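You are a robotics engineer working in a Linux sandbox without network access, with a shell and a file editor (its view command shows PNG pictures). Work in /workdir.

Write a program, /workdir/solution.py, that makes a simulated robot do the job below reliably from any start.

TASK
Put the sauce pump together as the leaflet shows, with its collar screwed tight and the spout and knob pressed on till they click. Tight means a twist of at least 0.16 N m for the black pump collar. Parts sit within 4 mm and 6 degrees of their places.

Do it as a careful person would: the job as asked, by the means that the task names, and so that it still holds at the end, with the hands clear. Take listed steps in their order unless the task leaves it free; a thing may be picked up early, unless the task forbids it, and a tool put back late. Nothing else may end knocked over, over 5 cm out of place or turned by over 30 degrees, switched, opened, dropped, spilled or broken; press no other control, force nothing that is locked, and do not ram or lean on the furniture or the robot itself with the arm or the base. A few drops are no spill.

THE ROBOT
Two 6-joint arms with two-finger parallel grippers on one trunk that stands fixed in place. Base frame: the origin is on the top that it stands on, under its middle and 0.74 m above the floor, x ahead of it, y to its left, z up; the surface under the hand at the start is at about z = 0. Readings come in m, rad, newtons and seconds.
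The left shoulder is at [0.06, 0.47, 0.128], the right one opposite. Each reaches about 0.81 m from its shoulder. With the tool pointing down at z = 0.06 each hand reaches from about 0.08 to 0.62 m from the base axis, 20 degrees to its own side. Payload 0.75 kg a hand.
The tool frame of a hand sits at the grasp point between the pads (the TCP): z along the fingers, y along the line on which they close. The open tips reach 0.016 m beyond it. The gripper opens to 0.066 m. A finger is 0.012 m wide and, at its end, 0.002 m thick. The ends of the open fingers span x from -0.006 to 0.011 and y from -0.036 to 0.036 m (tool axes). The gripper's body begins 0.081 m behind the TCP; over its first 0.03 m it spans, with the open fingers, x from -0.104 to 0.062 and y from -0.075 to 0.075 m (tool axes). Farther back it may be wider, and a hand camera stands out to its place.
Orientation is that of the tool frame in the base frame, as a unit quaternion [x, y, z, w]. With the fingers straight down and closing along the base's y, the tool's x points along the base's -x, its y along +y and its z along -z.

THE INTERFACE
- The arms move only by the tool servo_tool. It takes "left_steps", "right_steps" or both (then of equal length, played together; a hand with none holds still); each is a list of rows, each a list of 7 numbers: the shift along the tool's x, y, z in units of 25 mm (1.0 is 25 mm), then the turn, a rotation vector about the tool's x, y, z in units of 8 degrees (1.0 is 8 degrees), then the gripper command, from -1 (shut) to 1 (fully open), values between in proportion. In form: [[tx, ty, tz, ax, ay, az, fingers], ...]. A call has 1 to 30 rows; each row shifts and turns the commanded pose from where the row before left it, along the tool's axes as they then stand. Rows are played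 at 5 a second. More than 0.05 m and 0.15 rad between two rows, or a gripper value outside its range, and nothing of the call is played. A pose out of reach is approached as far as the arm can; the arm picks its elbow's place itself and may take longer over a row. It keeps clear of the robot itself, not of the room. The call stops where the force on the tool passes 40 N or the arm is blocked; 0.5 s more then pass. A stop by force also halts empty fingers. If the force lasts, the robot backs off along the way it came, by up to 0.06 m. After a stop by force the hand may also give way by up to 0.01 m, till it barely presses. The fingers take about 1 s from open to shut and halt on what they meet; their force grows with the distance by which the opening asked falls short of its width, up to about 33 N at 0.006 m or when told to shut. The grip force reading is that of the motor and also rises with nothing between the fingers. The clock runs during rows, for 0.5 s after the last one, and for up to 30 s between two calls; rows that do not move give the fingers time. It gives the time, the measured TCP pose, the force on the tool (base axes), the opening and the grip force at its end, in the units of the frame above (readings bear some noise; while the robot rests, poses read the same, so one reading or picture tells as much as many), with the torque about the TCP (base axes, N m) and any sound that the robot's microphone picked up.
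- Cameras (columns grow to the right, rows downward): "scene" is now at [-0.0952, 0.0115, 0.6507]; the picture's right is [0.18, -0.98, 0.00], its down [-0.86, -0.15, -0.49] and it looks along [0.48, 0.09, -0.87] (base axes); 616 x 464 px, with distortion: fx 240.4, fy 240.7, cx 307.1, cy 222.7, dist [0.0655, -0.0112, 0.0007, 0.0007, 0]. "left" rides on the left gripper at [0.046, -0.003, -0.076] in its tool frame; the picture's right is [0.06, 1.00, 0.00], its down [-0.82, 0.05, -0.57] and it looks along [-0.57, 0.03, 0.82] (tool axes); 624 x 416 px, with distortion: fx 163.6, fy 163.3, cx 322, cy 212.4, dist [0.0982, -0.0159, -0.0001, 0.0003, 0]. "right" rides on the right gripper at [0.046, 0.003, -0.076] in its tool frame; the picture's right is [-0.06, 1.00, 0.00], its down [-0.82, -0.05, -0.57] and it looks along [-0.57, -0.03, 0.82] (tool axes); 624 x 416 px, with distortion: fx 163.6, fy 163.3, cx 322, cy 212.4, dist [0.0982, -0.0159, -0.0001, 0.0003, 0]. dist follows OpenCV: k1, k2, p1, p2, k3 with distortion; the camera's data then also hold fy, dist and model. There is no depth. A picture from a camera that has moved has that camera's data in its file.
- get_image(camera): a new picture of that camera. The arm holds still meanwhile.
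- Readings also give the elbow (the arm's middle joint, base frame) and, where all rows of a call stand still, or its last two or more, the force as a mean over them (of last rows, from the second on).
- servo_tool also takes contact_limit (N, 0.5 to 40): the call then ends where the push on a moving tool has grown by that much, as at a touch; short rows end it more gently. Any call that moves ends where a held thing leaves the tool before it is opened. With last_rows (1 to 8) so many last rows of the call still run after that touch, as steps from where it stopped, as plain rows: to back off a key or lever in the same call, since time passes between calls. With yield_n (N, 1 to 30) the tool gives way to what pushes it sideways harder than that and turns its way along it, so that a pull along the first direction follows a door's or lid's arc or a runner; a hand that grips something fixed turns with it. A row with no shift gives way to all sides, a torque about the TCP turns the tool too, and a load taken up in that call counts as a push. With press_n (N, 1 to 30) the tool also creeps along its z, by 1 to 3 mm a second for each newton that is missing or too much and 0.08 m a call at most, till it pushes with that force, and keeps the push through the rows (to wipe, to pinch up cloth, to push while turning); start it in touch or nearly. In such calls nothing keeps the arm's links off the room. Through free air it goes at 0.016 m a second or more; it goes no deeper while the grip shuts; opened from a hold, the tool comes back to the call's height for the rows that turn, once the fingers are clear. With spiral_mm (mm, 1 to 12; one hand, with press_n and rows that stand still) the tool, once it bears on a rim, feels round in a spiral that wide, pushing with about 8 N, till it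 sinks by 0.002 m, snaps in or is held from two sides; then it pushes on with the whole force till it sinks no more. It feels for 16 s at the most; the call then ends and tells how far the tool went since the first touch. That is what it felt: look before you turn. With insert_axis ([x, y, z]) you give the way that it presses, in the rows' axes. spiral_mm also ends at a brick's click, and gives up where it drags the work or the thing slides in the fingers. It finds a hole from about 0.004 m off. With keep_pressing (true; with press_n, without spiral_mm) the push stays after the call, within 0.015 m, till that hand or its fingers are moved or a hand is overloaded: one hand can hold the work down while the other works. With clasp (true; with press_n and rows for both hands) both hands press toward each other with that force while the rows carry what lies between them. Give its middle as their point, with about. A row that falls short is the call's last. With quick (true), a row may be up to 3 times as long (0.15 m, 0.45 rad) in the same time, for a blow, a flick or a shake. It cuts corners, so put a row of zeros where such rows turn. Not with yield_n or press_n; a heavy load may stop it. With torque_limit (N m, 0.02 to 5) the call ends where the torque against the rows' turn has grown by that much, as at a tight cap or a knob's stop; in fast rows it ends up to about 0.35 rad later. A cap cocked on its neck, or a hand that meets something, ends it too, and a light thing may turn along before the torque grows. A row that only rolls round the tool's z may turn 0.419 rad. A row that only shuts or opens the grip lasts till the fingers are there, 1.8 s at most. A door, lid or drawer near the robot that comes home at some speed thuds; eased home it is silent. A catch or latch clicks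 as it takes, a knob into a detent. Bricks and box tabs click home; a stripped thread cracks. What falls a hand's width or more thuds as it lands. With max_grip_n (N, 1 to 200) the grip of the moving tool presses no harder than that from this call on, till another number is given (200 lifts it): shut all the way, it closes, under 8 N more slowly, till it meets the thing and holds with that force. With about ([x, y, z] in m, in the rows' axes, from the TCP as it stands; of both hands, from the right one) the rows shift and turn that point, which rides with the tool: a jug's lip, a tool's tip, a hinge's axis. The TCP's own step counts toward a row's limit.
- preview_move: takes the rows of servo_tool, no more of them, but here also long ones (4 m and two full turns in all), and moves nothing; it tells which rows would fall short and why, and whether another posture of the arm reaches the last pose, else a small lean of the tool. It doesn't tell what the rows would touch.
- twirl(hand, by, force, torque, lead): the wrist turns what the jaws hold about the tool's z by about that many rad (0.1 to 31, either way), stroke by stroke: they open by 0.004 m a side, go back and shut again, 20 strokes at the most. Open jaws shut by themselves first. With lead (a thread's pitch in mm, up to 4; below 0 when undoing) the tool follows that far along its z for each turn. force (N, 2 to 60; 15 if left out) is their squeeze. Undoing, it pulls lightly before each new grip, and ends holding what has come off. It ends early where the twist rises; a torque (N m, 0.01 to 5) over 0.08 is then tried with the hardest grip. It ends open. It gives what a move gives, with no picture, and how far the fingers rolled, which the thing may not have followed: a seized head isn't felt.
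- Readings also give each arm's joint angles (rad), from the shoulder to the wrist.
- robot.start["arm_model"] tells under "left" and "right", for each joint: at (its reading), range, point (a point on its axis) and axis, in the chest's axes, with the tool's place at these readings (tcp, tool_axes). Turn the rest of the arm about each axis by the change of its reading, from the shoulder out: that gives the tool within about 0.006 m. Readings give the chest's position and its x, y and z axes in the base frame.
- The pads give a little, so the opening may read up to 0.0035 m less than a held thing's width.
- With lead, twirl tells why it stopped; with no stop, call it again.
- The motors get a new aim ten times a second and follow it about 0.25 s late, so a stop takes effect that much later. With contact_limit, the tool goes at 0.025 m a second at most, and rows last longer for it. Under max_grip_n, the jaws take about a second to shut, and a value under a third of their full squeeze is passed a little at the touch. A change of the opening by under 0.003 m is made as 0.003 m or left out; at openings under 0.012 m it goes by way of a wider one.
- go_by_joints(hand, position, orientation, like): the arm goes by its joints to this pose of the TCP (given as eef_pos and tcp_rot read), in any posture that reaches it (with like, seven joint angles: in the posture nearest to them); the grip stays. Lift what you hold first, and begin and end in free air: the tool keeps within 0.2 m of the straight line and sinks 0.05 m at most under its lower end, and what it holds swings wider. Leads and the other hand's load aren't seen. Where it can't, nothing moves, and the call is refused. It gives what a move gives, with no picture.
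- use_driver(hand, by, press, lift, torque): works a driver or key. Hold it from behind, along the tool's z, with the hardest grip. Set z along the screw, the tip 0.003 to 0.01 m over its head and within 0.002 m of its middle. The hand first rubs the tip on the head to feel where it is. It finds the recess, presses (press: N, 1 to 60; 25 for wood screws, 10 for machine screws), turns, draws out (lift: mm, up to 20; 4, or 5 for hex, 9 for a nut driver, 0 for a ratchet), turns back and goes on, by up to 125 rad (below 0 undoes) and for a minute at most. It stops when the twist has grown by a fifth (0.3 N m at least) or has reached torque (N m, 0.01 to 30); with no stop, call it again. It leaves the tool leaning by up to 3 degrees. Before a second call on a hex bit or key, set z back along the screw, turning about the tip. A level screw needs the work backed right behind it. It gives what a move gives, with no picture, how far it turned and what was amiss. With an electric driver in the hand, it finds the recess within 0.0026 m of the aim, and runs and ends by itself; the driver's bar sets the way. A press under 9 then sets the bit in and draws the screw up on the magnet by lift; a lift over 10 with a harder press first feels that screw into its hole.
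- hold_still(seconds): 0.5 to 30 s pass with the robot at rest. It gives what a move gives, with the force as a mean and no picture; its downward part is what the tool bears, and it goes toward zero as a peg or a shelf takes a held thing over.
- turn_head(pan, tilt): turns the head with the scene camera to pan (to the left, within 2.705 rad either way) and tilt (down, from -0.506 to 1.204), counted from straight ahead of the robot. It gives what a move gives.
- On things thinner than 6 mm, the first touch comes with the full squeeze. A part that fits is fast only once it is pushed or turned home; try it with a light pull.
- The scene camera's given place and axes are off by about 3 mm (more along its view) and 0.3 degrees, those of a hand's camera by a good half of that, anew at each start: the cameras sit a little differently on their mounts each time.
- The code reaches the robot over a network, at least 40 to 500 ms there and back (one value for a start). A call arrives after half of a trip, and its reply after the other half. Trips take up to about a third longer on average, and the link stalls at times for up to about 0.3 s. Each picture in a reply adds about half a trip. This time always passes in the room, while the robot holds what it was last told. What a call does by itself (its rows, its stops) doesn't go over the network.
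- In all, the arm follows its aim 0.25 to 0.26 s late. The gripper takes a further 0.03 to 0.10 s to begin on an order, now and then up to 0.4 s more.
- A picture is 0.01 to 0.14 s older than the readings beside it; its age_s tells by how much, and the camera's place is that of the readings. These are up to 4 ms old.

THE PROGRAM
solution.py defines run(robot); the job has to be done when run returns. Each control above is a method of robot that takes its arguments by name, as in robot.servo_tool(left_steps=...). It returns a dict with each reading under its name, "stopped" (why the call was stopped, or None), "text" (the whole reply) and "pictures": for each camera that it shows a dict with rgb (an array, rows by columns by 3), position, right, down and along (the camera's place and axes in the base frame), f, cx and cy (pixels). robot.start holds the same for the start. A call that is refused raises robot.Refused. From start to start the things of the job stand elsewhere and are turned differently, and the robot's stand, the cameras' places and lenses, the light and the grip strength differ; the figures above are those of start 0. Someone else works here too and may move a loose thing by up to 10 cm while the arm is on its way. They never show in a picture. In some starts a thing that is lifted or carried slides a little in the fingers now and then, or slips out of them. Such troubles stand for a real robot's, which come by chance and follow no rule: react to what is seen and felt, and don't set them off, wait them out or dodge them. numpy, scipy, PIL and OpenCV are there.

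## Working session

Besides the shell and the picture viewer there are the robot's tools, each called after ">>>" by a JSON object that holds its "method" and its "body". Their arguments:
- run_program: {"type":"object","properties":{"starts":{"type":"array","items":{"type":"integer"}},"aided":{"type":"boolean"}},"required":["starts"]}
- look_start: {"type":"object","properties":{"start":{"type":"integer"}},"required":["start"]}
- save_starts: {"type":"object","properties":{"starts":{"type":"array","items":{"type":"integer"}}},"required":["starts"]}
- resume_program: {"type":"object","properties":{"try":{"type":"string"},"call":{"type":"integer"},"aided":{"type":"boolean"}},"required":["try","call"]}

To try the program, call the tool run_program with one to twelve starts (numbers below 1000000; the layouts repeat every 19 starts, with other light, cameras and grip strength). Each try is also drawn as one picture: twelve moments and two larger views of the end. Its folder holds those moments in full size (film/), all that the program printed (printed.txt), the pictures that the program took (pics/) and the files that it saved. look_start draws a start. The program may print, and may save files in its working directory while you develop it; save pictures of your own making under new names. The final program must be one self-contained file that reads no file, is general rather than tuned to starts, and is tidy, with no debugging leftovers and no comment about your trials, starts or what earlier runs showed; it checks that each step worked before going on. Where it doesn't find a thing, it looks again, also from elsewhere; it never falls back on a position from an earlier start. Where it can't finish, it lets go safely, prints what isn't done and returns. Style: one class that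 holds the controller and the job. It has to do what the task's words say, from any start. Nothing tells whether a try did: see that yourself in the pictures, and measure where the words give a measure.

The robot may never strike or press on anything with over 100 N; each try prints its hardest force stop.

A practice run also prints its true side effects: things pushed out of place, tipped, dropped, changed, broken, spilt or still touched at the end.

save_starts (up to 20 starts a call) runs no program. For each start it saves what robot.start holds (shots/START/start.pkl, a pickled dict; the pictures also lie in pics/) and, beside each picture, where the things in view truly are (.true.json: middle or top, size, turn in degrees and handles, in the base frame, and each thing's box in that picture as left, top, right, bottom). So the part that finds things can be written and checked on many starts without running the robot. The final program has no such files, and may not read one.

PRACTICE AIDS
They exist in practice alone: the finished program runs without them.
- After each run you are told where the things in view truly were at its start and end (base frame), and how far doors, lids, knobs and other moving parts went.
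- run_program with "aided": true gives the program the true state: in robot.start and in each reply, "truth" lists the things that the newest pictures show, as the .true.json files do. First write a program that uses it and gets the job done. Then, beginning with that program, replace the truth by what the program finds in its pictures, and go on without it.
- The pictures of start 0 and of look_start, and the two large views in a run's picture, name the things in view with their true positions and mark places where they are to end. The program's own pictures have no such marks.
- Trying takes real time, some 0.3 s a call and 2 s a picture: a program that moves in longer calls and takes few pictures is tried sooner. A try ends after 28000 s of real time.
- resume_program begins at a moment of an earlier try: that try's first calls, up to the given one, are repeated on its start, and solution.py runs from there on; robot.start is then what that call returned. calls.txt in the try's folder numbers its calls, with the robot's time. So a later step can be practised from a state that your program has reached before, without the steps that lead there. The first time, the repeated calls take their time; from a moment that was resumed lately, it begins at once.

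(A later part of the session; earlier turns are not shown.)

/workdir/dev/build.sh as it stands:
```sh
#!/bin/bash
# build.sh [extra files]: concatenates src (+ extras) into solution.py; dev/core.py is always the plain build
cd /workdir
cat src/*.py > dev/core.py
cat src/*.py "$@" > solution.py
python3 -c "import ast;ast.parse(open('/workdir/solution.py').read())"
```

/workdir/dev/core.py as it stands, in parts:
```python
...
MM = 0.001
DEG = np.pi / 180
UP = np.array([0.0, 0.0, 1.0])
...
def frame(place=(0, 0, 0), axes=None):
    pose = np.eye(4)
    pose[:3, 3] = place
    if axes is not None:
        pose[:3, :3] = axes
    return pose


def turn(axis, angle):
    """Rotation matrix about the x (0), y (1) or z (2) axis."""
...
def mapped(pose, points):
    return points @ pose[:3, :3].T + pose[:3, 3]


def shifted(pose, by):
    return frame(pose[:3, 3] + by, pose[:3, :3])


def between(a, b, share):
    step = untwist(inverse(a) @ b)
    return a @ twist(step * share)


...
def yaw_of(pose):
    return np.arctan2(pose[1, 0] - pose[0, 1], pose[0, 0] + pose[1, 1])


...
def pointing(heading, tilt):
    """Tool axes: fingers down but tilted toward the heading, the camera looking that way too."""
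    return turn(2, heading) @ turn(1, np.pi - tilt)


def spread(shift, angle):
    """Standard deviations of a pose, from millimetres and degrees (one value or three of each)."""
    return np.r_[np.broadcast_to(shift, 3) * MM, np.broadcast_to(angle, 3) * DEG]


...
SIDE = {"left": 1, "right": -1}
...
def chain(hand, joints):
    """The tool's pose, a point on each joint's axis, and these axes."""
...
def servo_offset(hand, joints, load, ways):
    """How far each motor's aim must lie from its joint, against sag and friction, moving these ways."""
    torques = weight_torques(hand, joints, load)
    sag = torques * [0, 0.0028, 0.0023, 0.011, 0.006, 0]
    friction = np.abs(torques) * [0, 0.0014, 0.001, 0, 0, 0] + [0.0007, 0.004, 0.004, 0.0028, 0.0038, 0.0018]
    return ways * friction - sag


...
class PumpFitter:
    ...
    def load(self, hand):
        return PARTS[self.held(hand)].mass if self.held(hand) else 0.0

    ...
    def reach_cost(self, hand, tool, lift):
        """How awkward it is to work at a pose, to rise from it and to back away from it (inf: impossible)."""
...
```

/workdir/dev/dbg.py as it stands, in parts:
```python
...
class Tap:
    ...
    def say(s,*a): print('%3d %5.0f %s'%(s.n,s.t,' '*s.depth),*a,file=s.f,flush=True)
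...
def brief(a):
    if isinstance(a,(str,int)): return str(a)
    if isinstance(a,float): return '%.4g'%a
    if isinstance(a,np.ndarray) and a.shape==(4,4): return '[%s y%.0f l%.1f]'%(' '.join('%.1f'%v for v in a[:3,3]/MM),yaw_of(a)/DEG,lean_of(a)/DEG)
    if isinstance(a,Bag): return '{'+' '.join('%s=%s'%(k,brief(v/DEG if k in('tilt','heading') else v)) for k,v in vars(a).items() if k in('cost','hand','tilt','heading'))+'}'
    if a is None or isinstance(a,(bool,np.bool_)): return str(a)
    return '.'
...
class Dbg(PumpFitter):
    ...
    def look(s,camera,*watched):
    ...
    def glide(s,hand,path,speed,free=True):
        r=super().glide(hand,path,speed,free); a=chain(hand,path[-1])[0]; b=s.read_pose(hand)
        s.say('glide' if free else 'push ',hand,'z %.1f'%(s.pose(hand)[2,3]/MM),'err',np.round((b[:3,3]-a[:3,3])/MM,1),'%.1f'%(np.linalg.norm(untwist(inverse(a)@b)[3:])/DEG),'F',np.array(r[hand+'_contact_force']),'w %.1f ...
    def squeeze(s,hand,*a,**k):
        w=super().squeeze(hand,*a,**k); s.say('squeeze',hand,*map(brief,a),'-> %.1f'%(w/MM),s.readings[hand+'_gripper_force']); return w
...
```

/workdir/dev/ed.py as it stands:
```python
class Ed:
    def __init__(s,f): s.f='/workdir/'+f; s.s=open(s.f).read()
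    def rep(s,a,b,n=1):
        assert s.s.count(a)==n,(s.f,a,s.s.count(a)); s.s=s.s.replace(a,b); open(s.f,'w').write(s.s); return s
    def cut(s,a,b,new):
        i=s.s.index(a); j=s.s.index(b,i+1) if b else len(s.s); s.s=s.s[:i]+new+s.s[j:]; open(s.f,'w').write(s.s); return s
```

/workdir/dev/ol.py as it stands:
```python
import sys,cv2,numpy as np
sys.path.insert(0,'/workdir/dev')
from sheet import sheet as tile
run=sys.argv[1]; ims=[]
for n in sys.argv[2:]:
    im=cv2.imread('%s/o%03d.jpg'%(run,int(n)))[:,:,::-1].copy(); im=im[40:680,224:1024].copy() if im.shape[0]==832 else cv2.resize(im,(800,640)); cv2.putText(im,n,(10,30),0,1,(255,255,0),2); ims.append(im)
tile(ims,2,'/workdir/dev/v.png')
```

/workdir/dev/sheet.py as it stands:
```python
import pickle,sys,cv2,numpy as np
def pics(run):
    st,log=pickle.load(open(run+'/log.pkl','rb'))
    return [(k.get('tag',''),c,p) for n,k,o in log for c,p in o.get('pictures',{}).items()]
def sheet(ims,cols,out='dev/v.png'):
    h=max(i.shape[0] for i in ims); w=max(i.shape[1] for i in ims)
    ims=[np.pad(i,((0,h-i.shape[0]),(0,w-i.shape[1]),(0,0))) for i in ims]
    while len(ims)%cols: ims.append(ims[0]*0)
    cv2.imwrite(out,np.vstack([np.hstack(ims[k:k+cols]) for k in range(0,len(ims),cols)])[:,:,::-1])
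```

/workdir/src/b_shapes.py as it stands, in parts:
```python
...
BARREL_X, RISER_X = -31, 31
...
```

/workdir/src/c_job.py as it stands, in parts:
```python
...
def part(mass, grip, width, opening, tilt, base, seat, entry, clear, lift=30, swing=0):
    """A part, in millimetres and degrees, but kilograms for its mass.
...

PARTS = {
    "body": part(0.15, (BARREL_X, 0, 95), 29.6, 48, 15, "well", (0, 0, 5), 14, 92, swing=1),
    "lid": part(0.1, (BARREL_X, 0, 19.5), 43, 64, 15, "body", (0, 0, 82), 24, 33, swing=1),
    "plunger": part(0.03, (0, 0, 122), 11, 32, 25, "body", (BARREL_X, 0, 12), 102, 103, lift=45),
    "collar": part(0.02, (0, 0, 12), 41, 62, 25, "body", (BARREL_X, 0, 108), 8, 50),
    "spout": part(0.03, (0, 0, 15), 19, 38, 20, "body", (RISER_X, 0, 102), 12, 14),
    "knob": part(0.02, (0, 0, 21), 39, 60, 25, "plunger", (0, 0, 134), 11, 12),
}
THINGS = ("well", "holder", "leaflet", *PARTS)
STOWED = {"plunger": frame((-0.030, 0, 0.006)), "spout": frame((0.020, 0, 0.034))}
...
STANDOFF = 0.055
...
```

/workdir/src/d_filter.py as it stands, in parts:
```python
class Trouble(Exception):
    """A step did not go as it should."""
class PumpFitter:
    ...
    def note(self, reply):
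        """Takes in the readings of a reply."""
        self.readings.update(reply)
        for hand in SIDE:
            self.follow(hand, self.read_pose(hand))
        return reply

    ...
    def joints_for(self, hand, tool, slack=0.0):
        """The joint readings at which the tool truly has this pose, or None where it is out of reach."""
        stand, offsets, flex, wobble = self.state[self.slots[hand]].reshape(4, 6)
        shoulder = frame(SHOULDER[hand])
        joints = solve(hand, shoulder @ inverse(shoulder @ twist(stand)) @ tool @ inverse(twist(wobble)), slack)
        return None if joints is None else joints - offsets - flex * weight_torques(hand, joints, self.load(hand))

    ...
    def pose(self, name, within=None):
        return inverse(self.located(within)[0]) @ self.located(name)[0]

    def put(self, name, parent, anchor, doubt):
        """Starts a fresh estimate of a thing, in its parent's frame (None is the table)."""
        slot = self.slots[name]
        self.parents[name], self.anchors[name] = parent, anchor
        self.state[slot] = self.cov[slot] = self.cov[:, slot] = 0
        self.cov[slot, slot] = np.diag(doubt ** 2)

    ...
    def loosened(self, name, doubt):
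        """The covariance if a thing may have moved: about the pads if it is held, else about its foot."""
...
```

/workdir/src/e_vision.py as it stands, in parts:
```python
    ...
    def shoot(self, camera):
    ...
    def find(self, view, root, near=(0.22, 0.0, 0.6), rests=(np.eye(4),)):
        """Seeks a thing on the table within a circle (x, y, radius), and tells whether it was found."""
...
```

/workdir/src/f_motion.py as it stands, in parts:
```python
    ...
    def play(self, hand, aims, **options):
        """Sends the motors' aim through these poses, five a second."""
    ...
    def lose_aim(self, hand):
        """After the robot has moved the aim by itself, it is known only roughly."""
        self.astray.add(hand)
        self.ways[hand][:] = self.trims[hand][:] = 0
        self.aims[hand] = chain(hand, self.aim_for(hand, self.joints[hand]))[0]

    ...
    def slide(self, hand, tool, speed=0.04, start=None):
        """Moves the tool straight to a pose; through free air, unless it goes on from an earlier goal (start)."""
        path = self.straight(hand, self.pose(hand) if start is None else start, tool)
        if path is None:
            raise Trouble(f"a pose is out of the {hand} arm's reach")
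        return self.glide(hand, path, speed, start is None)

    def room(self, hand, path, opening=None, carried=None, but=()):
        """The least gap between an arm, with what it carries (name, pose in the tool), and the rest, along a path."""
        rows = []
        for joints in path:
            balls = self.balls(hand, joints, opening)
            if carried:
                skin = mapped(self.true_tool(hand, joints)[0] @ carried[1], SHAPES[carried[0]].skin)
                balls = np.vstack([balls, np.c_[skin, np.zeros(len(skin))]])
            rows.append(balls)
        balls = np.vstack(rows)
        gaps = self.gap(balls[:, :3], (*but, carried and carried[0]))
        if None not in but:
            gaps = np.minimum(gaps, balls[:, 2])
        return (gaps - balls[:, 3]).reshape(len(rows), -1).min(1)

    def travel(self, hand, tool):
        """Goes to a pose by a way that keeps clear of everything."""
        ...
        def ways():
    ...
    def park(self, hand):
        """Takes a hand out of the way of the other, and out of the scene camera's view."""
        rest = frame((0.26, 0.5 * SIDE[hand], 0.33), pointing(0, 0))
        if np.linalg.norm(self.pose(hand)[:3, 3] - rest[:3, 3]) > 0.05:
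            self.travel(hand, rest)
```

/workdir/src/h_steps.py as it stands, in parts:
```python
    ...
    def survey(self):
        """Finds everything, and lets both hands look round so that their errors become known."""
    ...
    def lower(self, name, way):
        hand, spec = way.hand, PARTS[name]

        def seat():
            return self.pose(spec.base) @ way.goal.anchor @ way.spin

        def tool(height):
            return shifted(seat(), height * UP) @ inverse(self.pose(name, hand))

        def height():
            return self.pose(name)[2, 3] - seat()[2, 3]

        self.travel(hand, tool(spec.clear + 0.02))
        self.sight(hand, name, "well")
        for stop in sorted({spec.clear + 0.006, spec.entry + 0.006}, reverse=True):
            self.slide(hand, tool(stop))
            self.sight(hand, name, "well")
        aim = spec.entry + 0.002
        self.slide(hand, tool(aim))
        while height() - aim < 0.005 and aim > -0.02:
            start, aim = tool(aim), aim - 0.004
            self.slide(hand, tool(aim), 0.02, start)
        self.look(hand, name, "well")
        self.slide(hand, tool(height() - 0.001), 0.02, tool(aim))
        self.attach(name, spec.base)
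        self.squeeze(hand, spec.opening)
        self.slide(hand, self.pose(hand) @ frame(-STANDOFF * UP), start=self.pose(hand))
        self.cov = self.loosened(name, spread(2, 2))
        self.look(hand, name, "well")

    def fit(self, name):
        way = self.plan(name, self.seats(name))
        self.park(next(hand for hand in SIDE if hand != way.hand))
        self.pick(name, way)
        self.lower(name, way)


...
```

View /workdir/dev/v.png

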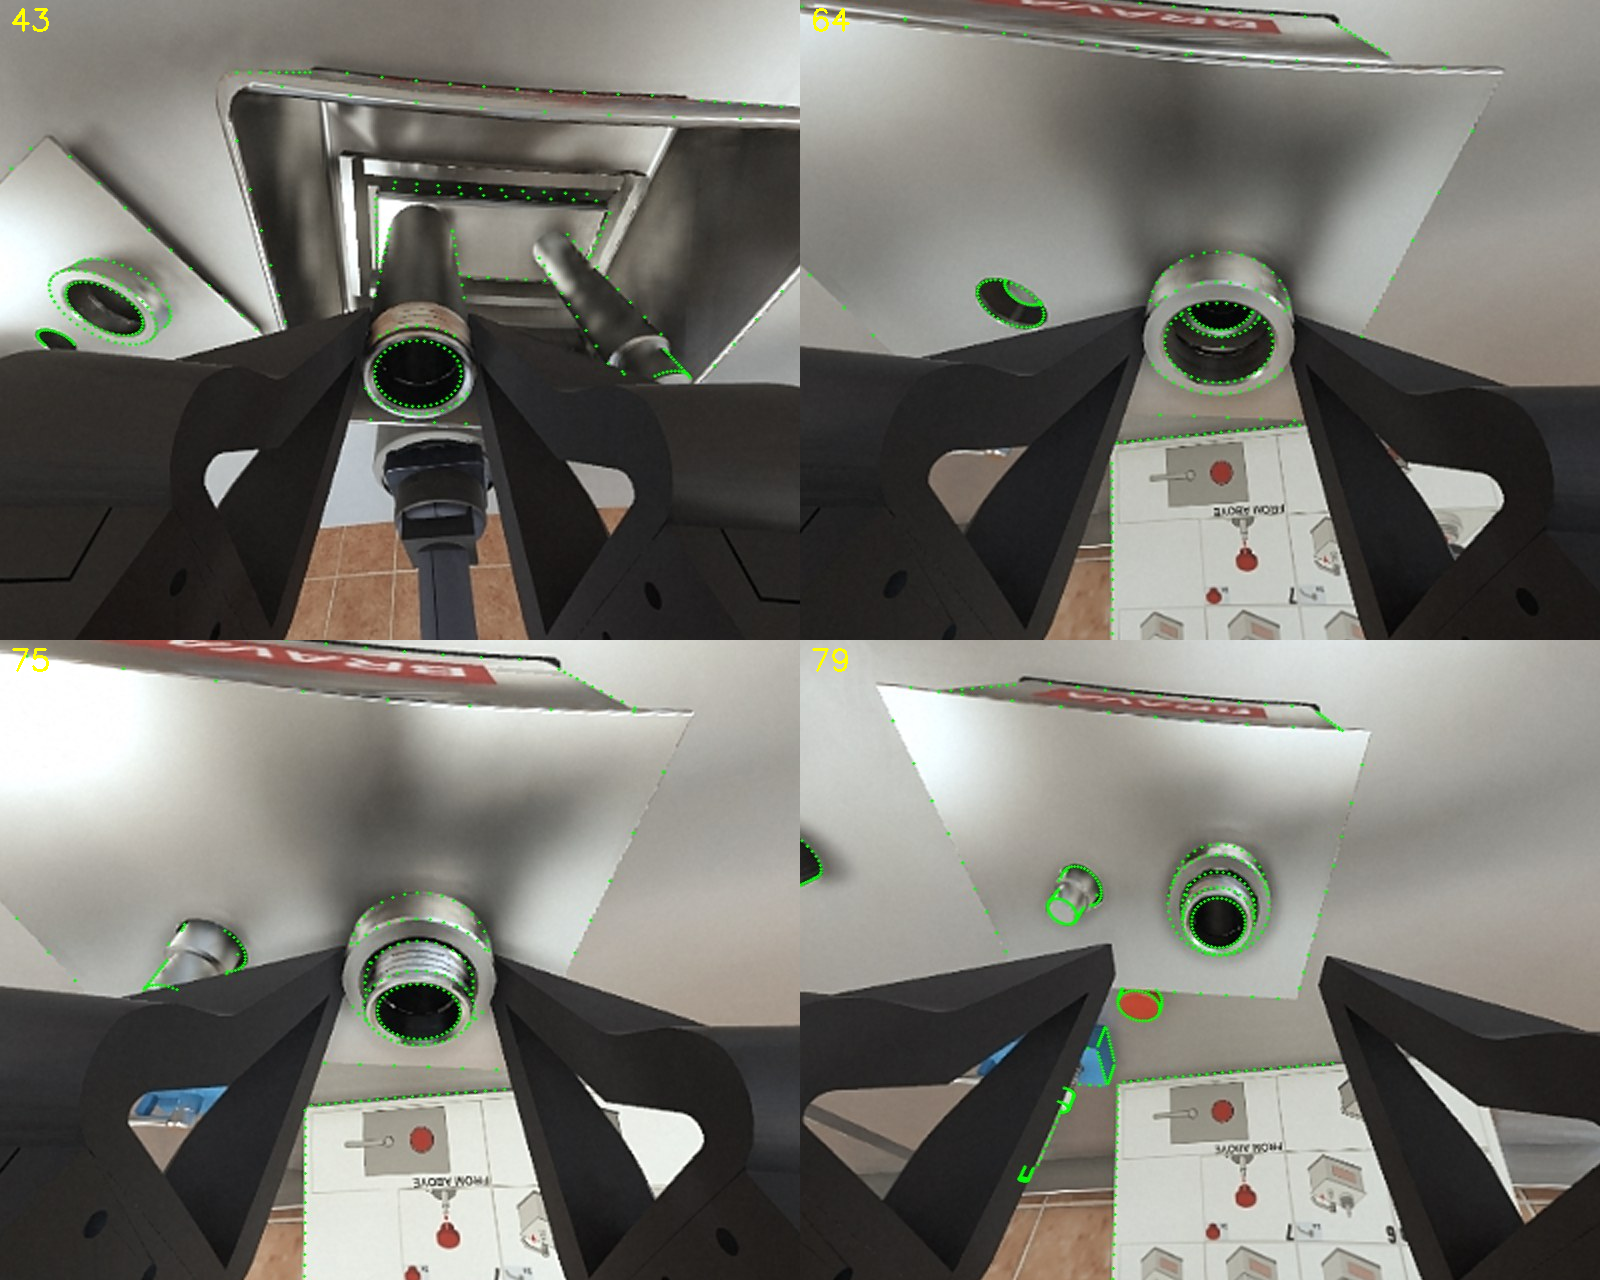

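```bash
cd /workdir && cat > dev/tr.py <<'E'
import sys,glob,pickle
sys.path.insert(0,'/workdir/dev')
import core,types
sys.modules['<run_path>']=core
import __main__
run=sys.argv[1]; keys=sys.argv[2].split(','); lo=int(sys.argv[3]) if len(sys.argv)>3 else 0; hi=int(sys.argv[4]) if len(sys.argv)>4 else 9999
for f in sorted(glob.glob(run+'/look*.pkl')):
    n=int(f[-7:-4])
    if lo<=n<=hi:
        b,c,w,r=pickle.load(open(f,'rb'))
        print(n,' | '.join('%s %s y%s t%s'%(k,t['centre'],t['yaw'],t['tilt']) for k in keys for t in r.get('truth',[]) if t['name'].endswith(k)))
E
python3 dev/tr.py runs/010_start4 well,body,lid,plunger 43 200; python3 dev/ol.py runs/010_start4 96 125 147 157
```

```text
43 well [0.158, -0.041, 0.048] y77.0 t0 | body [0.159, -0.043, 0.069] y-103.0 t0 | lid [0.142, 0.186, 0.012] y110.0 t0 | plunger [0.361, -0.214, 0.078] y-106.0 t0
47 well [0.158, -0.041, 0.048] y77.0 t0 | body [0.159, -0.042, 0.069] y-103.0 t0 | lid [0.142, 0.186, 0.012] y110.0 t0 | plunger [0.361, -0.214, 0.078] y-106.0 t0
49 well [0.158, -0.041, 0.048] y77.0 t0 | body [0.159, -0.042, 0.069] y-103.0 t0 | lid [0.142, 0.186, 0.012] y110.0 t0 | plunger [0.361, -0.214, 0.078] y-106.0 t0
51 well [0.158, -0.041, 0.048] y77.0 t0 | body [0.159, -0.042, 0.069] y-103.0 t0 | lid [0.142, 0.186, 0.012] y110.0 t0 | plunger [0.361, -0.214, 0.078] y-106.0 t0
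54 well [0.158, -0.041, 0.048] y77.0 t0 | body [0.159, -0.042, 0.069] y-103.0 t0 | lid [0.142, 0.186, 0.012] y110.0 t0 | plunger [0.361, -0.214, 0.078] y-106.0 t0
57 well [0.158, -0.041, 0.048] y77.0 t0 | body [0.159, -0.042, 0.069] y-103.0 t0 | lid [0.141, 0.189, 0.04] y109.0 t0 | plunger [0.361, -0.214, 0.078] y-106.0 t0
60 well [0.158, -0.041, 0.048] y77.0 t0 | body [0.159, -0.042, 0.069] y-103.0 t0 | lid [0.157, -0.042, 0.158] y-104.0 t1 | plunger [0.361, -0.214, 0.078] y-106.0 t0
62 well [0.158, -0.041, 0.048] y77.0 t0 | body [0.159, -0.042, 0.069] y-103.0 t0 | lid [0.157, -0.043, 0.148] y-103.0 t1 | plunger [0.361, -0.214, 0.078] y-106.0 t0
64 well [0.158, -0.041, 0.048] y77.0 t0 | body [0.159, -0.042, 0.069] y-103.0 t0 | lid [0.158, -0.042, 0.136] y-103.0 t0 | plunger [0.361, -0.214, 0.078] y-106.0 t0
75 well [0.158, -0.041, 0.048] y77.0 t0 | body [0.159, -0.042, 0.069] y-103.0 t0 | lid [0.159, -0.042, 0.104] y-103.0 t4 | plunger [0.361, -0.214, 0.078] y-106.0 t0
79 well [0.158, -0.041, 0.048] y77.0 t0 | body [0.159, -0.042, 0.069] y-103.0 t0 | lid [0.159, -0.042, 0.104] y-103.0 t4 | plunger [0.361, -0.214, 0.078] y-106.0 t0
82 well [0.158, -0.041, 0.048] y77.0 t0 | body [0.159, -0.042, 0.069] y-103.0 t0 | lid [0.159, -0.042, 0.104] y-103.0 t4 | plunger [0.361, -0.214, 0.078] y-106.0 t0
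84 well [0.158, -0.041, 0.048] y77.0 t0 | body [0.159, -0.042, 0.069] y-103.0 t0 | lid [0.159, -0.042, 0.104] y-103.0 t4 | plunger [0.361, -0.214, 0.078] y-106.0 t0
87 well [0.158, -0.041, 0.048] y77.0 t0 | body [0.159, -0.042, 0.069] y-103.0 t0 | lid [0.159, -0.042, 0.104] y-103.0 t4 | plunger [0.361, -0.214, 0.078] y-106.0 t0
90 well [0.158, -0.041, 0.048] y77.0 t0 | body [0.159, -0.042, 0.069] y-103.0 t0 | lid [0.159, -0.042, 0.104] y-103.0 t4 | plunger [0.362, -0.214, 0.123] y-106.0 t0
92 well [0.158, -0.041, 0.048] y77.0 t0 | body [0.159, -0.042, 0.069] y-103.0 t0 | lid [0.159, -0.042, 0.104] y-103.0 t4 | plunger [0.167, -0.012, 0.218] y-74.0 t1
94 well [0.158, -0.041, 0.048] y77.0 t0 | body [0.159, -0.042, 0.069] y-103.0 t0 | lid [0.159, -0.042, 0.104] y-103.0 t4 | plunger [0.165, -0.011, 0.204] y-73.0 t1
96 well [0.158, -0.041, 0.048] y77.0 t0 | body [0.159, -0.042, 0.069] y-103.0 t0 | lid [0.159, -0.042, 0.104] y-103.0 t4 | plunger [0.163, -0.011, 0.202] y-73.0 t1
125 well [0.158, -0.041, 0.048] y77.0 t0 | body [0.159, -0.041, 0.07] y-103.0 t1 | lid [0.159, -0.042, 0.104] y-103.0 t4 | plunger [0.166, -0.01, 0.099] y-72.0 t3
129 well [0.158, -0.041, 0.048] y77.0 t0 | body [0.159, -0.042, 0.069] y-103.0 t0 | lid [0.159, -0.042, 0.104] y-103.0 t4 | plunger [0.166, -0.012, 0.098] y-72.0 t0
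132 well [0.158, -0.041, 0.048] y77.0 t0 | body [0.159, -0.042, 0.069] y-103.0 t0 | lid [0.159, -0.042, 0.104] y-103.0 t4 | plunger [0.166, -0.012, 0.098] y-72.0 t0
134 well [0.158, -0.041, 0.048] y77.0 t0 | body [0.159, -0.042, 0.069] y-103.0 t0 | lid [0.159, -0.042, 0.104] y-103.0 t4 | plunger [0.166, -0.012, 0.098] y-72.0 t0
137 well [0.158, -0.041, 0.048] y77.0 t0 | body [0.159, -0.042, 0.069] y-103.0 t0 | lid [0.159, -0.042, 0.104] y-103.0 t4 | plunger [0.166, -0.012, 0.098] y-72.0 t0
140 well [0.158, -0.041, 0.048] y77.0 t0 | body [0.159, -0.042, 0.069] y-103.0 t0 | lid [0.159, -0.042, 0.104] y-103.0 t4 | plunger [0.166, -0.012, 0.098] y-72.0 t0
143 well [0.158, -0.041, 0.048] y77.0 t0 | body [0.159, -0.042, 0.069] y-103.0 t0 | lid [0.159, -0.042, 0.104] y-103.0 t4 | plunger [0.166, -0.012, 0.098] y-72.0 t0
145 well [0.158, -0.041, 0.048] y77.0 t0 | body [0.159, -0.042, 0.069] y-103.0 t0 | lid [0.159, -0.042, 0.104] y-103.0 t4 | plunger [0.166, -0.012, 0.098] y-72.0 t0
147 well [0.158, -0.041, 0.048] y77.0 t0 | body [0.159, -0.042, 0.069] y-103.0 t0 | lid [0.159, -0.042, 0.104] y-103.0 t4 | plunger [0.166, -0.012, 0.098] y-72.0 t0
153 well [0.158, -0.041, 0.048] y77.0 t0 | body [0.158, -0.04, 0.07] y-103.0 t1 | lid [0.159, -0.041, 0.104] y-103.0 t4 | plunger [0.165, -0.01, 0.098] y-73.0 t1
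157 well [0.158, -0.041, 0.048] y77.0 t0 | body [0.157, -0.041, 0.069] y-103.0 t1 | lid [0.159, -0.041, 0.104] y-103.0 t4 | plunger [0.164, -0.011, 0.098] y-73.0 t1
159 well [0.158, -0.041, 0.048] y77.0 t0 | body [0.157, -0.041, 0.069] y-103.0 t1 | lid [0.159, -0.041, 0.104] y-103.0 t4 | plunger [0.164, -0.011, 0.098] y-73.0 t1
161 well [0.158, -0.041, 0.048] y77.0 t0 | body [0.157, -0.041, 0.069] y-103.0 t1 | lid [0.159, -0.041, 0.104] y-103.0 t4 | plunger [0.164, -0.011, 0.098] y-73.0 t1
164 well [0.158, -0.041, 0.048] y77.0 t0 | body [0.157, -0.041, 0.069] y-103.0 t1 | lid [0.159, -0.041, 0.104] y-103.0 t4 | plunger [0.164, -0.011, 0.098] y-73.0 t1
167 well [0.158, -0.041, 0.048] y77.0 t0 | body [0.157, -0.041, 0.069] y-103.0 t1 | lid [0.159, -0.041, 0.104] y-103.0 t4 | plunger [0.164, -0.011, 0.098] y-73.0 t1
169 well [0.158, -0.041, 0.048] y77.0 t0 | body [0.157, -0.041, 0.069] y-103.0 t1 | lid [0.159, -0.041, 0.104] y-103.0 t4 | plunger [0.164, -0.011, 0.098] y-73.0 t1
171 well [0.158, -0.041, 0.048] y77.0 t0 | body [0.157, -0.041, 0.069] y-103.0 t1 | lid [0.159, -0.041, 0.104] y-103.0 t4 | plunger [0.164, -0.011, 0.098] y-73.0 t1
173 well [0.158, -0.041, 0.048] y77.0 t0 | body [0.157, -0.041, 0.069] y-103.0 t1 | lid [0.159, -0.041, 0.104] y-103.0 t4 | plunger [0.164, -0.011, 0.098] y-73.0 t1
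180 well [0.158, -0.041, 0.048] y77.0 t0 | body [0.157, -0.041, 0.069] y-103.0 t0 | lid [0.158, -0.041, 0.1] y-103.0 t0 | plunger [0.163, -0.01, 0.098] y-73.0 t0
184 well [0.158, -0.041, 0.048] y77.0 t0 | body [0.157, -0.04, 0.069] y-103.0 t0 | lid [0.158, -0.041, 0.1] y-103.0 t0 | plunger [0.163, -0.01, 0.098] y-73.0 t0
186 well [0.158, -0.041, 0.048] y77.0 t0 | body [0.157, -0.04, 0.069] y-103.0 t0 | lid [0.158, -0.041, 0.1] y-103.0 t0 | plunger [0.163, -0.01, 0.098] y-73.0 t0
```

View /workdir/dev/v.png

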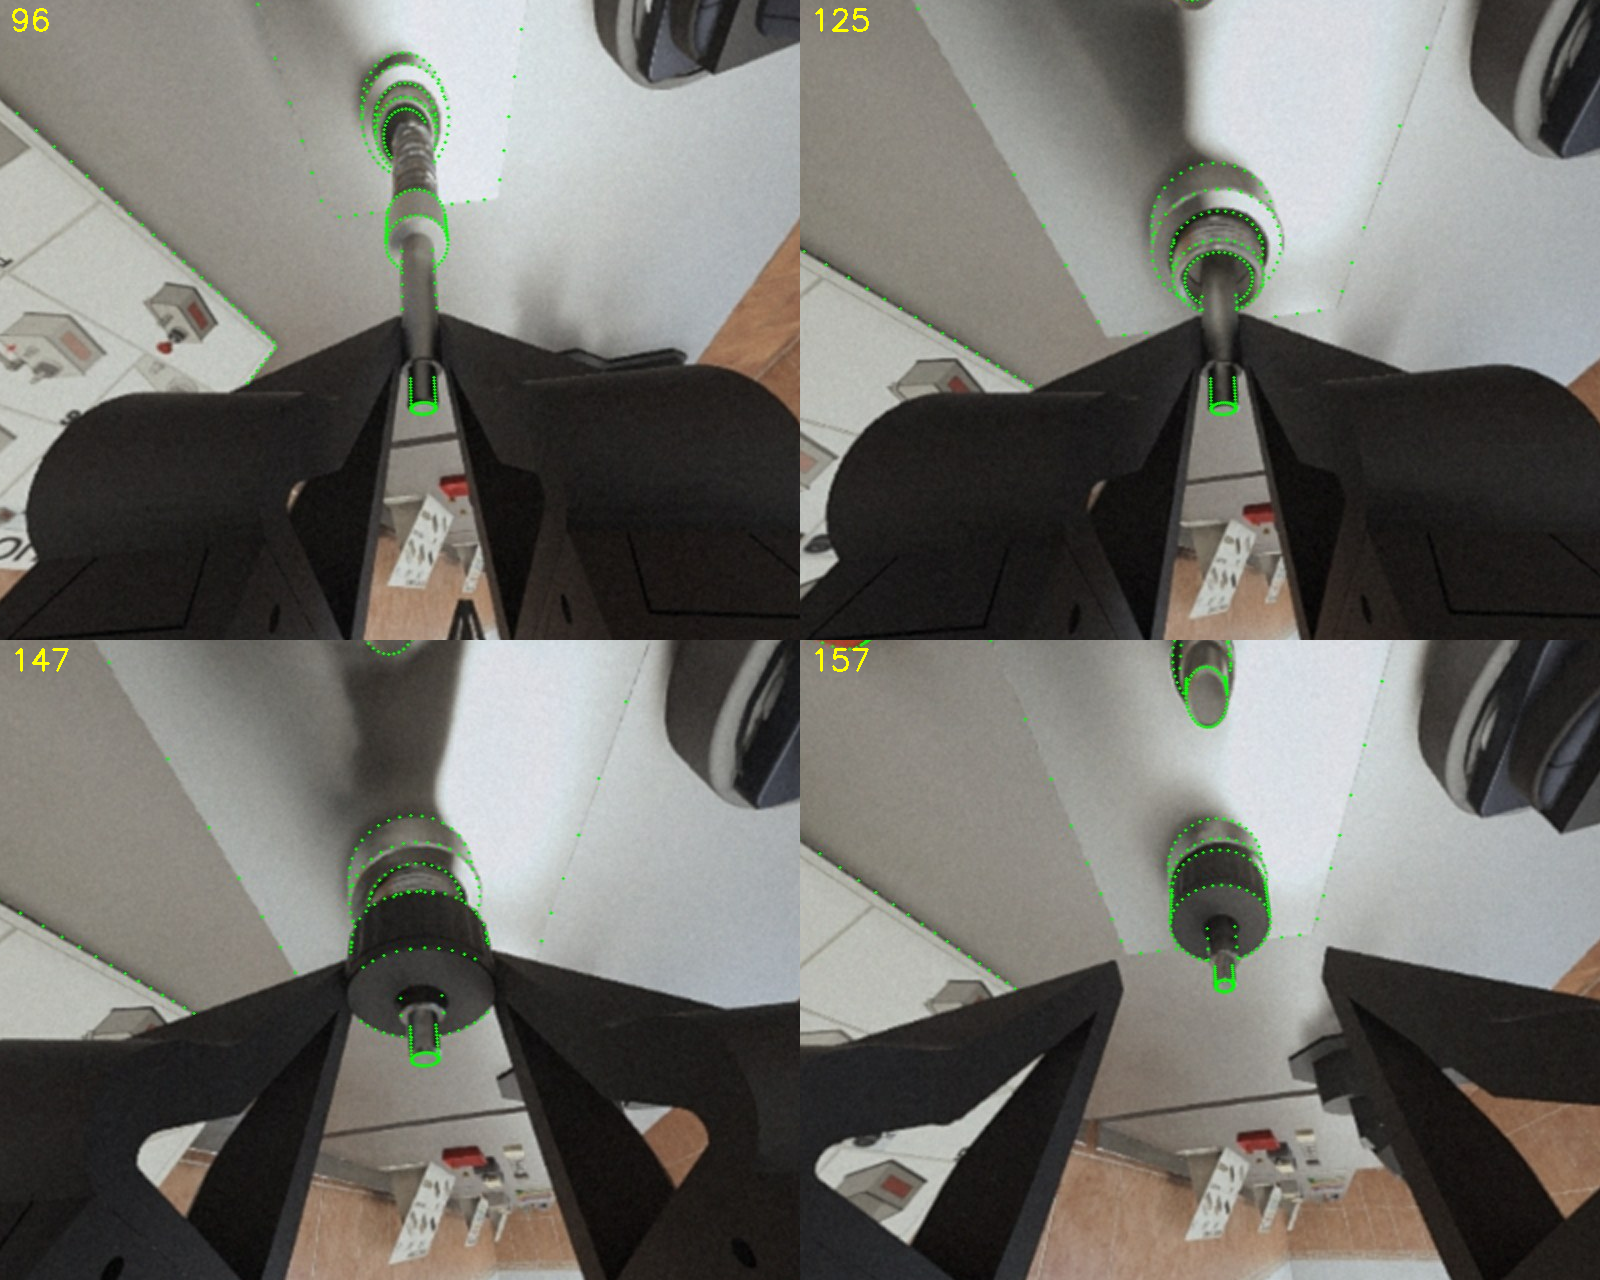

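```bash
cd /workdir && python3 - <<'E'
import sys; sys.path.insert(0,'dev')
from ed import Ed
Ed('src/c_job.py').cut('PARTS = {','THINGS =','''PARTS = {
    "body": part(0.1, (BARREL_X, 0, 95), 29.6, 48, 15, "well", (0, 0, 12), 16, 85, swing=1),
    "lid": part(0.1, (BARREL_X, 0, 19.5), 43, 64, 15, "body", (0, 0, 76), 30, 39, swing=1),
    "plunger": part(0.03, (0, 0, 122), 11, 32, 25, "body", (BARREL_X, 0, 14), 100, 100, lift=45),
    "collar": part(0.02, (0, 0, 12), 40, 62, 20, "body", (BARREL_X, 0, 108), 33, 50),
    "spout": part(0.03, (0, 0, 15), 18, 38, 20, "body", (RISER_X, 0, 102), 11, 11),
    "knob": part(0.02, (0, 0, 21), 39, 60, 25, "plunger", (0, 0, 134), 10, 10),
}
''')
Ed('src/f_motion.py').rep('''    def room(self''','''    def stir(self, hand, tool, radius):
        """Moves the aim once round a pose, level, so that a part which bears on a rim drops in."""
        angles = np.linspace(0, 2 * np.pi, 25)[:, None]
        offsets = radius * np.vstack([(0, 0, 0), np.c_[np.cos(angles), np.sin(angles), 0 * angles], (0, 0, 0)])
        self.trace(hand, [shifted(tool, offset) for offset in offsets], 0.006)

    def trace(self, hand, tools, speed):
        """Moves through poses that lie close together, in touch with something."""
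        path = [self.joints_for(hand, tool, 0.06) for tool in tools]
        if any(joints is None for joints in path):
            raise Trouble(f"a pose is out of the {hand} arm's reach")
        return self.glide(hand, path, speed, False)

    def bear(self, hand, force):
        """Presses straight down with this force (N) where the tool stands."""
        joints = self.joints[hand]
        aim = chain(hand, joints + self.trims[hand]
                    + servo_offset(hand, joints, self.load(hand) - force / 9.81, self.ways[hand]))[0]
        return self.play(hand, [between(self.aims[hand], aim, share) for share in (0.2, 0.4, 0.6, 0.8, 1, 1, 1)])

    def room(self''')
Ed('src/h_steps.py').cut('        aim = spec.entry + 0.002','    def fit(','''        level, stirs = spec.entry + 0.002, 0
        self.slide(hand, tool(level))
        while height() - level < 0.0035 or height() > 0.003 or name == "lid" and not stirs:
            if height() - level < 0.0035:
                start, level = tool(level), level - 0.003
                self.trace(hand, [start, tool(level)], 0.02)
                continue
            stirs += 1
            if stirs > 4:
                raise Trouble(f"the {name} does not go into its place")
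            self.stir(hand, tool(level), 0.001 + 0.001 * stirs)
        self.look(hand, name, "well")
        if name in ("spout", "knob"):
            for force in (8, 12, 16, 20, 24, 28, 32):
                reply = self.bear(hand, force)
                self.say("bear", force, height() / MM, reply[hand + "_contact_force"], [k for k in reply if "left" not in k and "right" not in k])
        self.bear(hand, 0)
        self.look(hand, name, "well")
        anchor = self.pose(name, spec.base)
        self.put(name, spec.base, frame(spec.seat[:3, 3], turn(2, yaw_of(anchor))), spread(0.7, 0.7))
        self.cov = self.loosened("body", spread((1, 1, 0.2), 0.5))
        self.squeeze(hand, spec.opening)
        self.slide(hand, self.pose(hand) @ frame(-STANDOFF * UP), start=self.pose(hand))
        self.look(hand, name, "well")

''')
E
cat > dev/x2.py <<'E'

def screw(s,hand):
    best=min(((s.reach_cost(hand,t,0.03),h,t) for h in np.arange(0,360,15)*DEG for t in [frame(mapped(s.pose('collar'),np.array([0,0,0.019])),pointing(h,0))]),key=lambda o:o[0])
    def tool(back): return frame(mapped(s.pose('collar'),np.array([0,0,0.019+back])),pointing(best[1],0))
    s.grips[hand]=0.056
    s.travel(hand,tool(0.05)); s.look(hand,'collar'); s.slide(hand,tool(0.02)); s.look(hand,'collar'); s.slide(hand,tool(0.004)); s.slide(hand,tool(0)); s.look(hand,'collar')
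    for k in range(8):
        r=s.note(s.robot.twirl(hand=hand,by=3.0,force=15,torque=0.25,lead=3.0)); s.say(r['text'] if k==0 else '',brief(s.pose(hand)),s.joints[hand],r[hand+'_contact_force'],r[hand+'_torque'],r[hand+'_gripper_width'])
        s.lose_aim(hand)
        s.cov=s.loosened('collar',spread((0.3,0.3,2),0.3)); s.look(hand,'collar','well')
        s.say([(t['name'][-6:],t['centre'],t['yaw'],t['tilt']) for t in s.robot.last['truth'] if t['name'][-4:] in('well','body','llar',' lid')])
    s.slide(hand,s.pose(hand)@frame(-STANDOFF*UP),start=s.pose(hand))
def run(robot):
    s=Dbg(robot)
    s.survey()
    for n in ('body','lid','plunger','collar'): s.fit(n)
    screw(s,'right')
    s.fit('spout')
    try: s.fit('knob')
    except Trouble:
        s.find(s.shoot('right'),'knob'); s.fit('knob')
    for h in SIDE: s.park(h)
E
dev/build.sh dev/tools.py dev/dbg.py dev/x2.py
```

```text
(no output)
```

>>> {"method": "run_program", "body": {"starts": [4], "aided": true}}

```text
start 4: the program ran to its end; ended at 830 s after 281 calls; force stops 0; side effects: none; picture: runs/011_start4/film.png
truly, at the start (base frame, m): steel sauce well middle [0.158, -0.041, 0.048], turned 77.0 degrees; pump body middle [0.293, 0.139, 0.057], turned 66.0 degrees; pump lid middle [0.142, 0.186, 0.012], turned 110.0 degrees; pump plunger middle [0.361, -0.214, 0.078], turned -106.0 degrees; black pump collar middle [0.139, -0.315, 0.01], turned -157.0 degrees; pump spout middle [0.338, -0.298, 0.05], turned -106.0 degrees; red pump knob middle [0.292, -0.115, 0.014], turned -113.0 degrees; pump parts holder middle [0.353, -0.243, 0.026], turned -106.0 degrees; leaflet middle [0.534, 0.006, 0.133], turned -89.0 degrees
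truly, at the end (base frame, m): steel sauce well middle [0.162, -0.047, 0.048], turned 73.0 degrees; pump body middle [0.163, -0.046, 0.069], turned -108.0 degrees; pump lid middle [0.162, -0.046, 0.1], turned -107.0 degrees; pump plunger middle [0.172, -0.017, 0.098], turned -78.0 degrees; black pump collar middle [0.172, -0.016, 0.122], turned -32.0 degrees; pump spout middle [0.144, -0.111, 0.128], turned -104.0 degrees; red pump knob middle [0.172, -0.017, 0.172], turned -141.0 degrees; pump parts holder middle [0.353, -0.243, 0.026], turned -106.0 degrees
```

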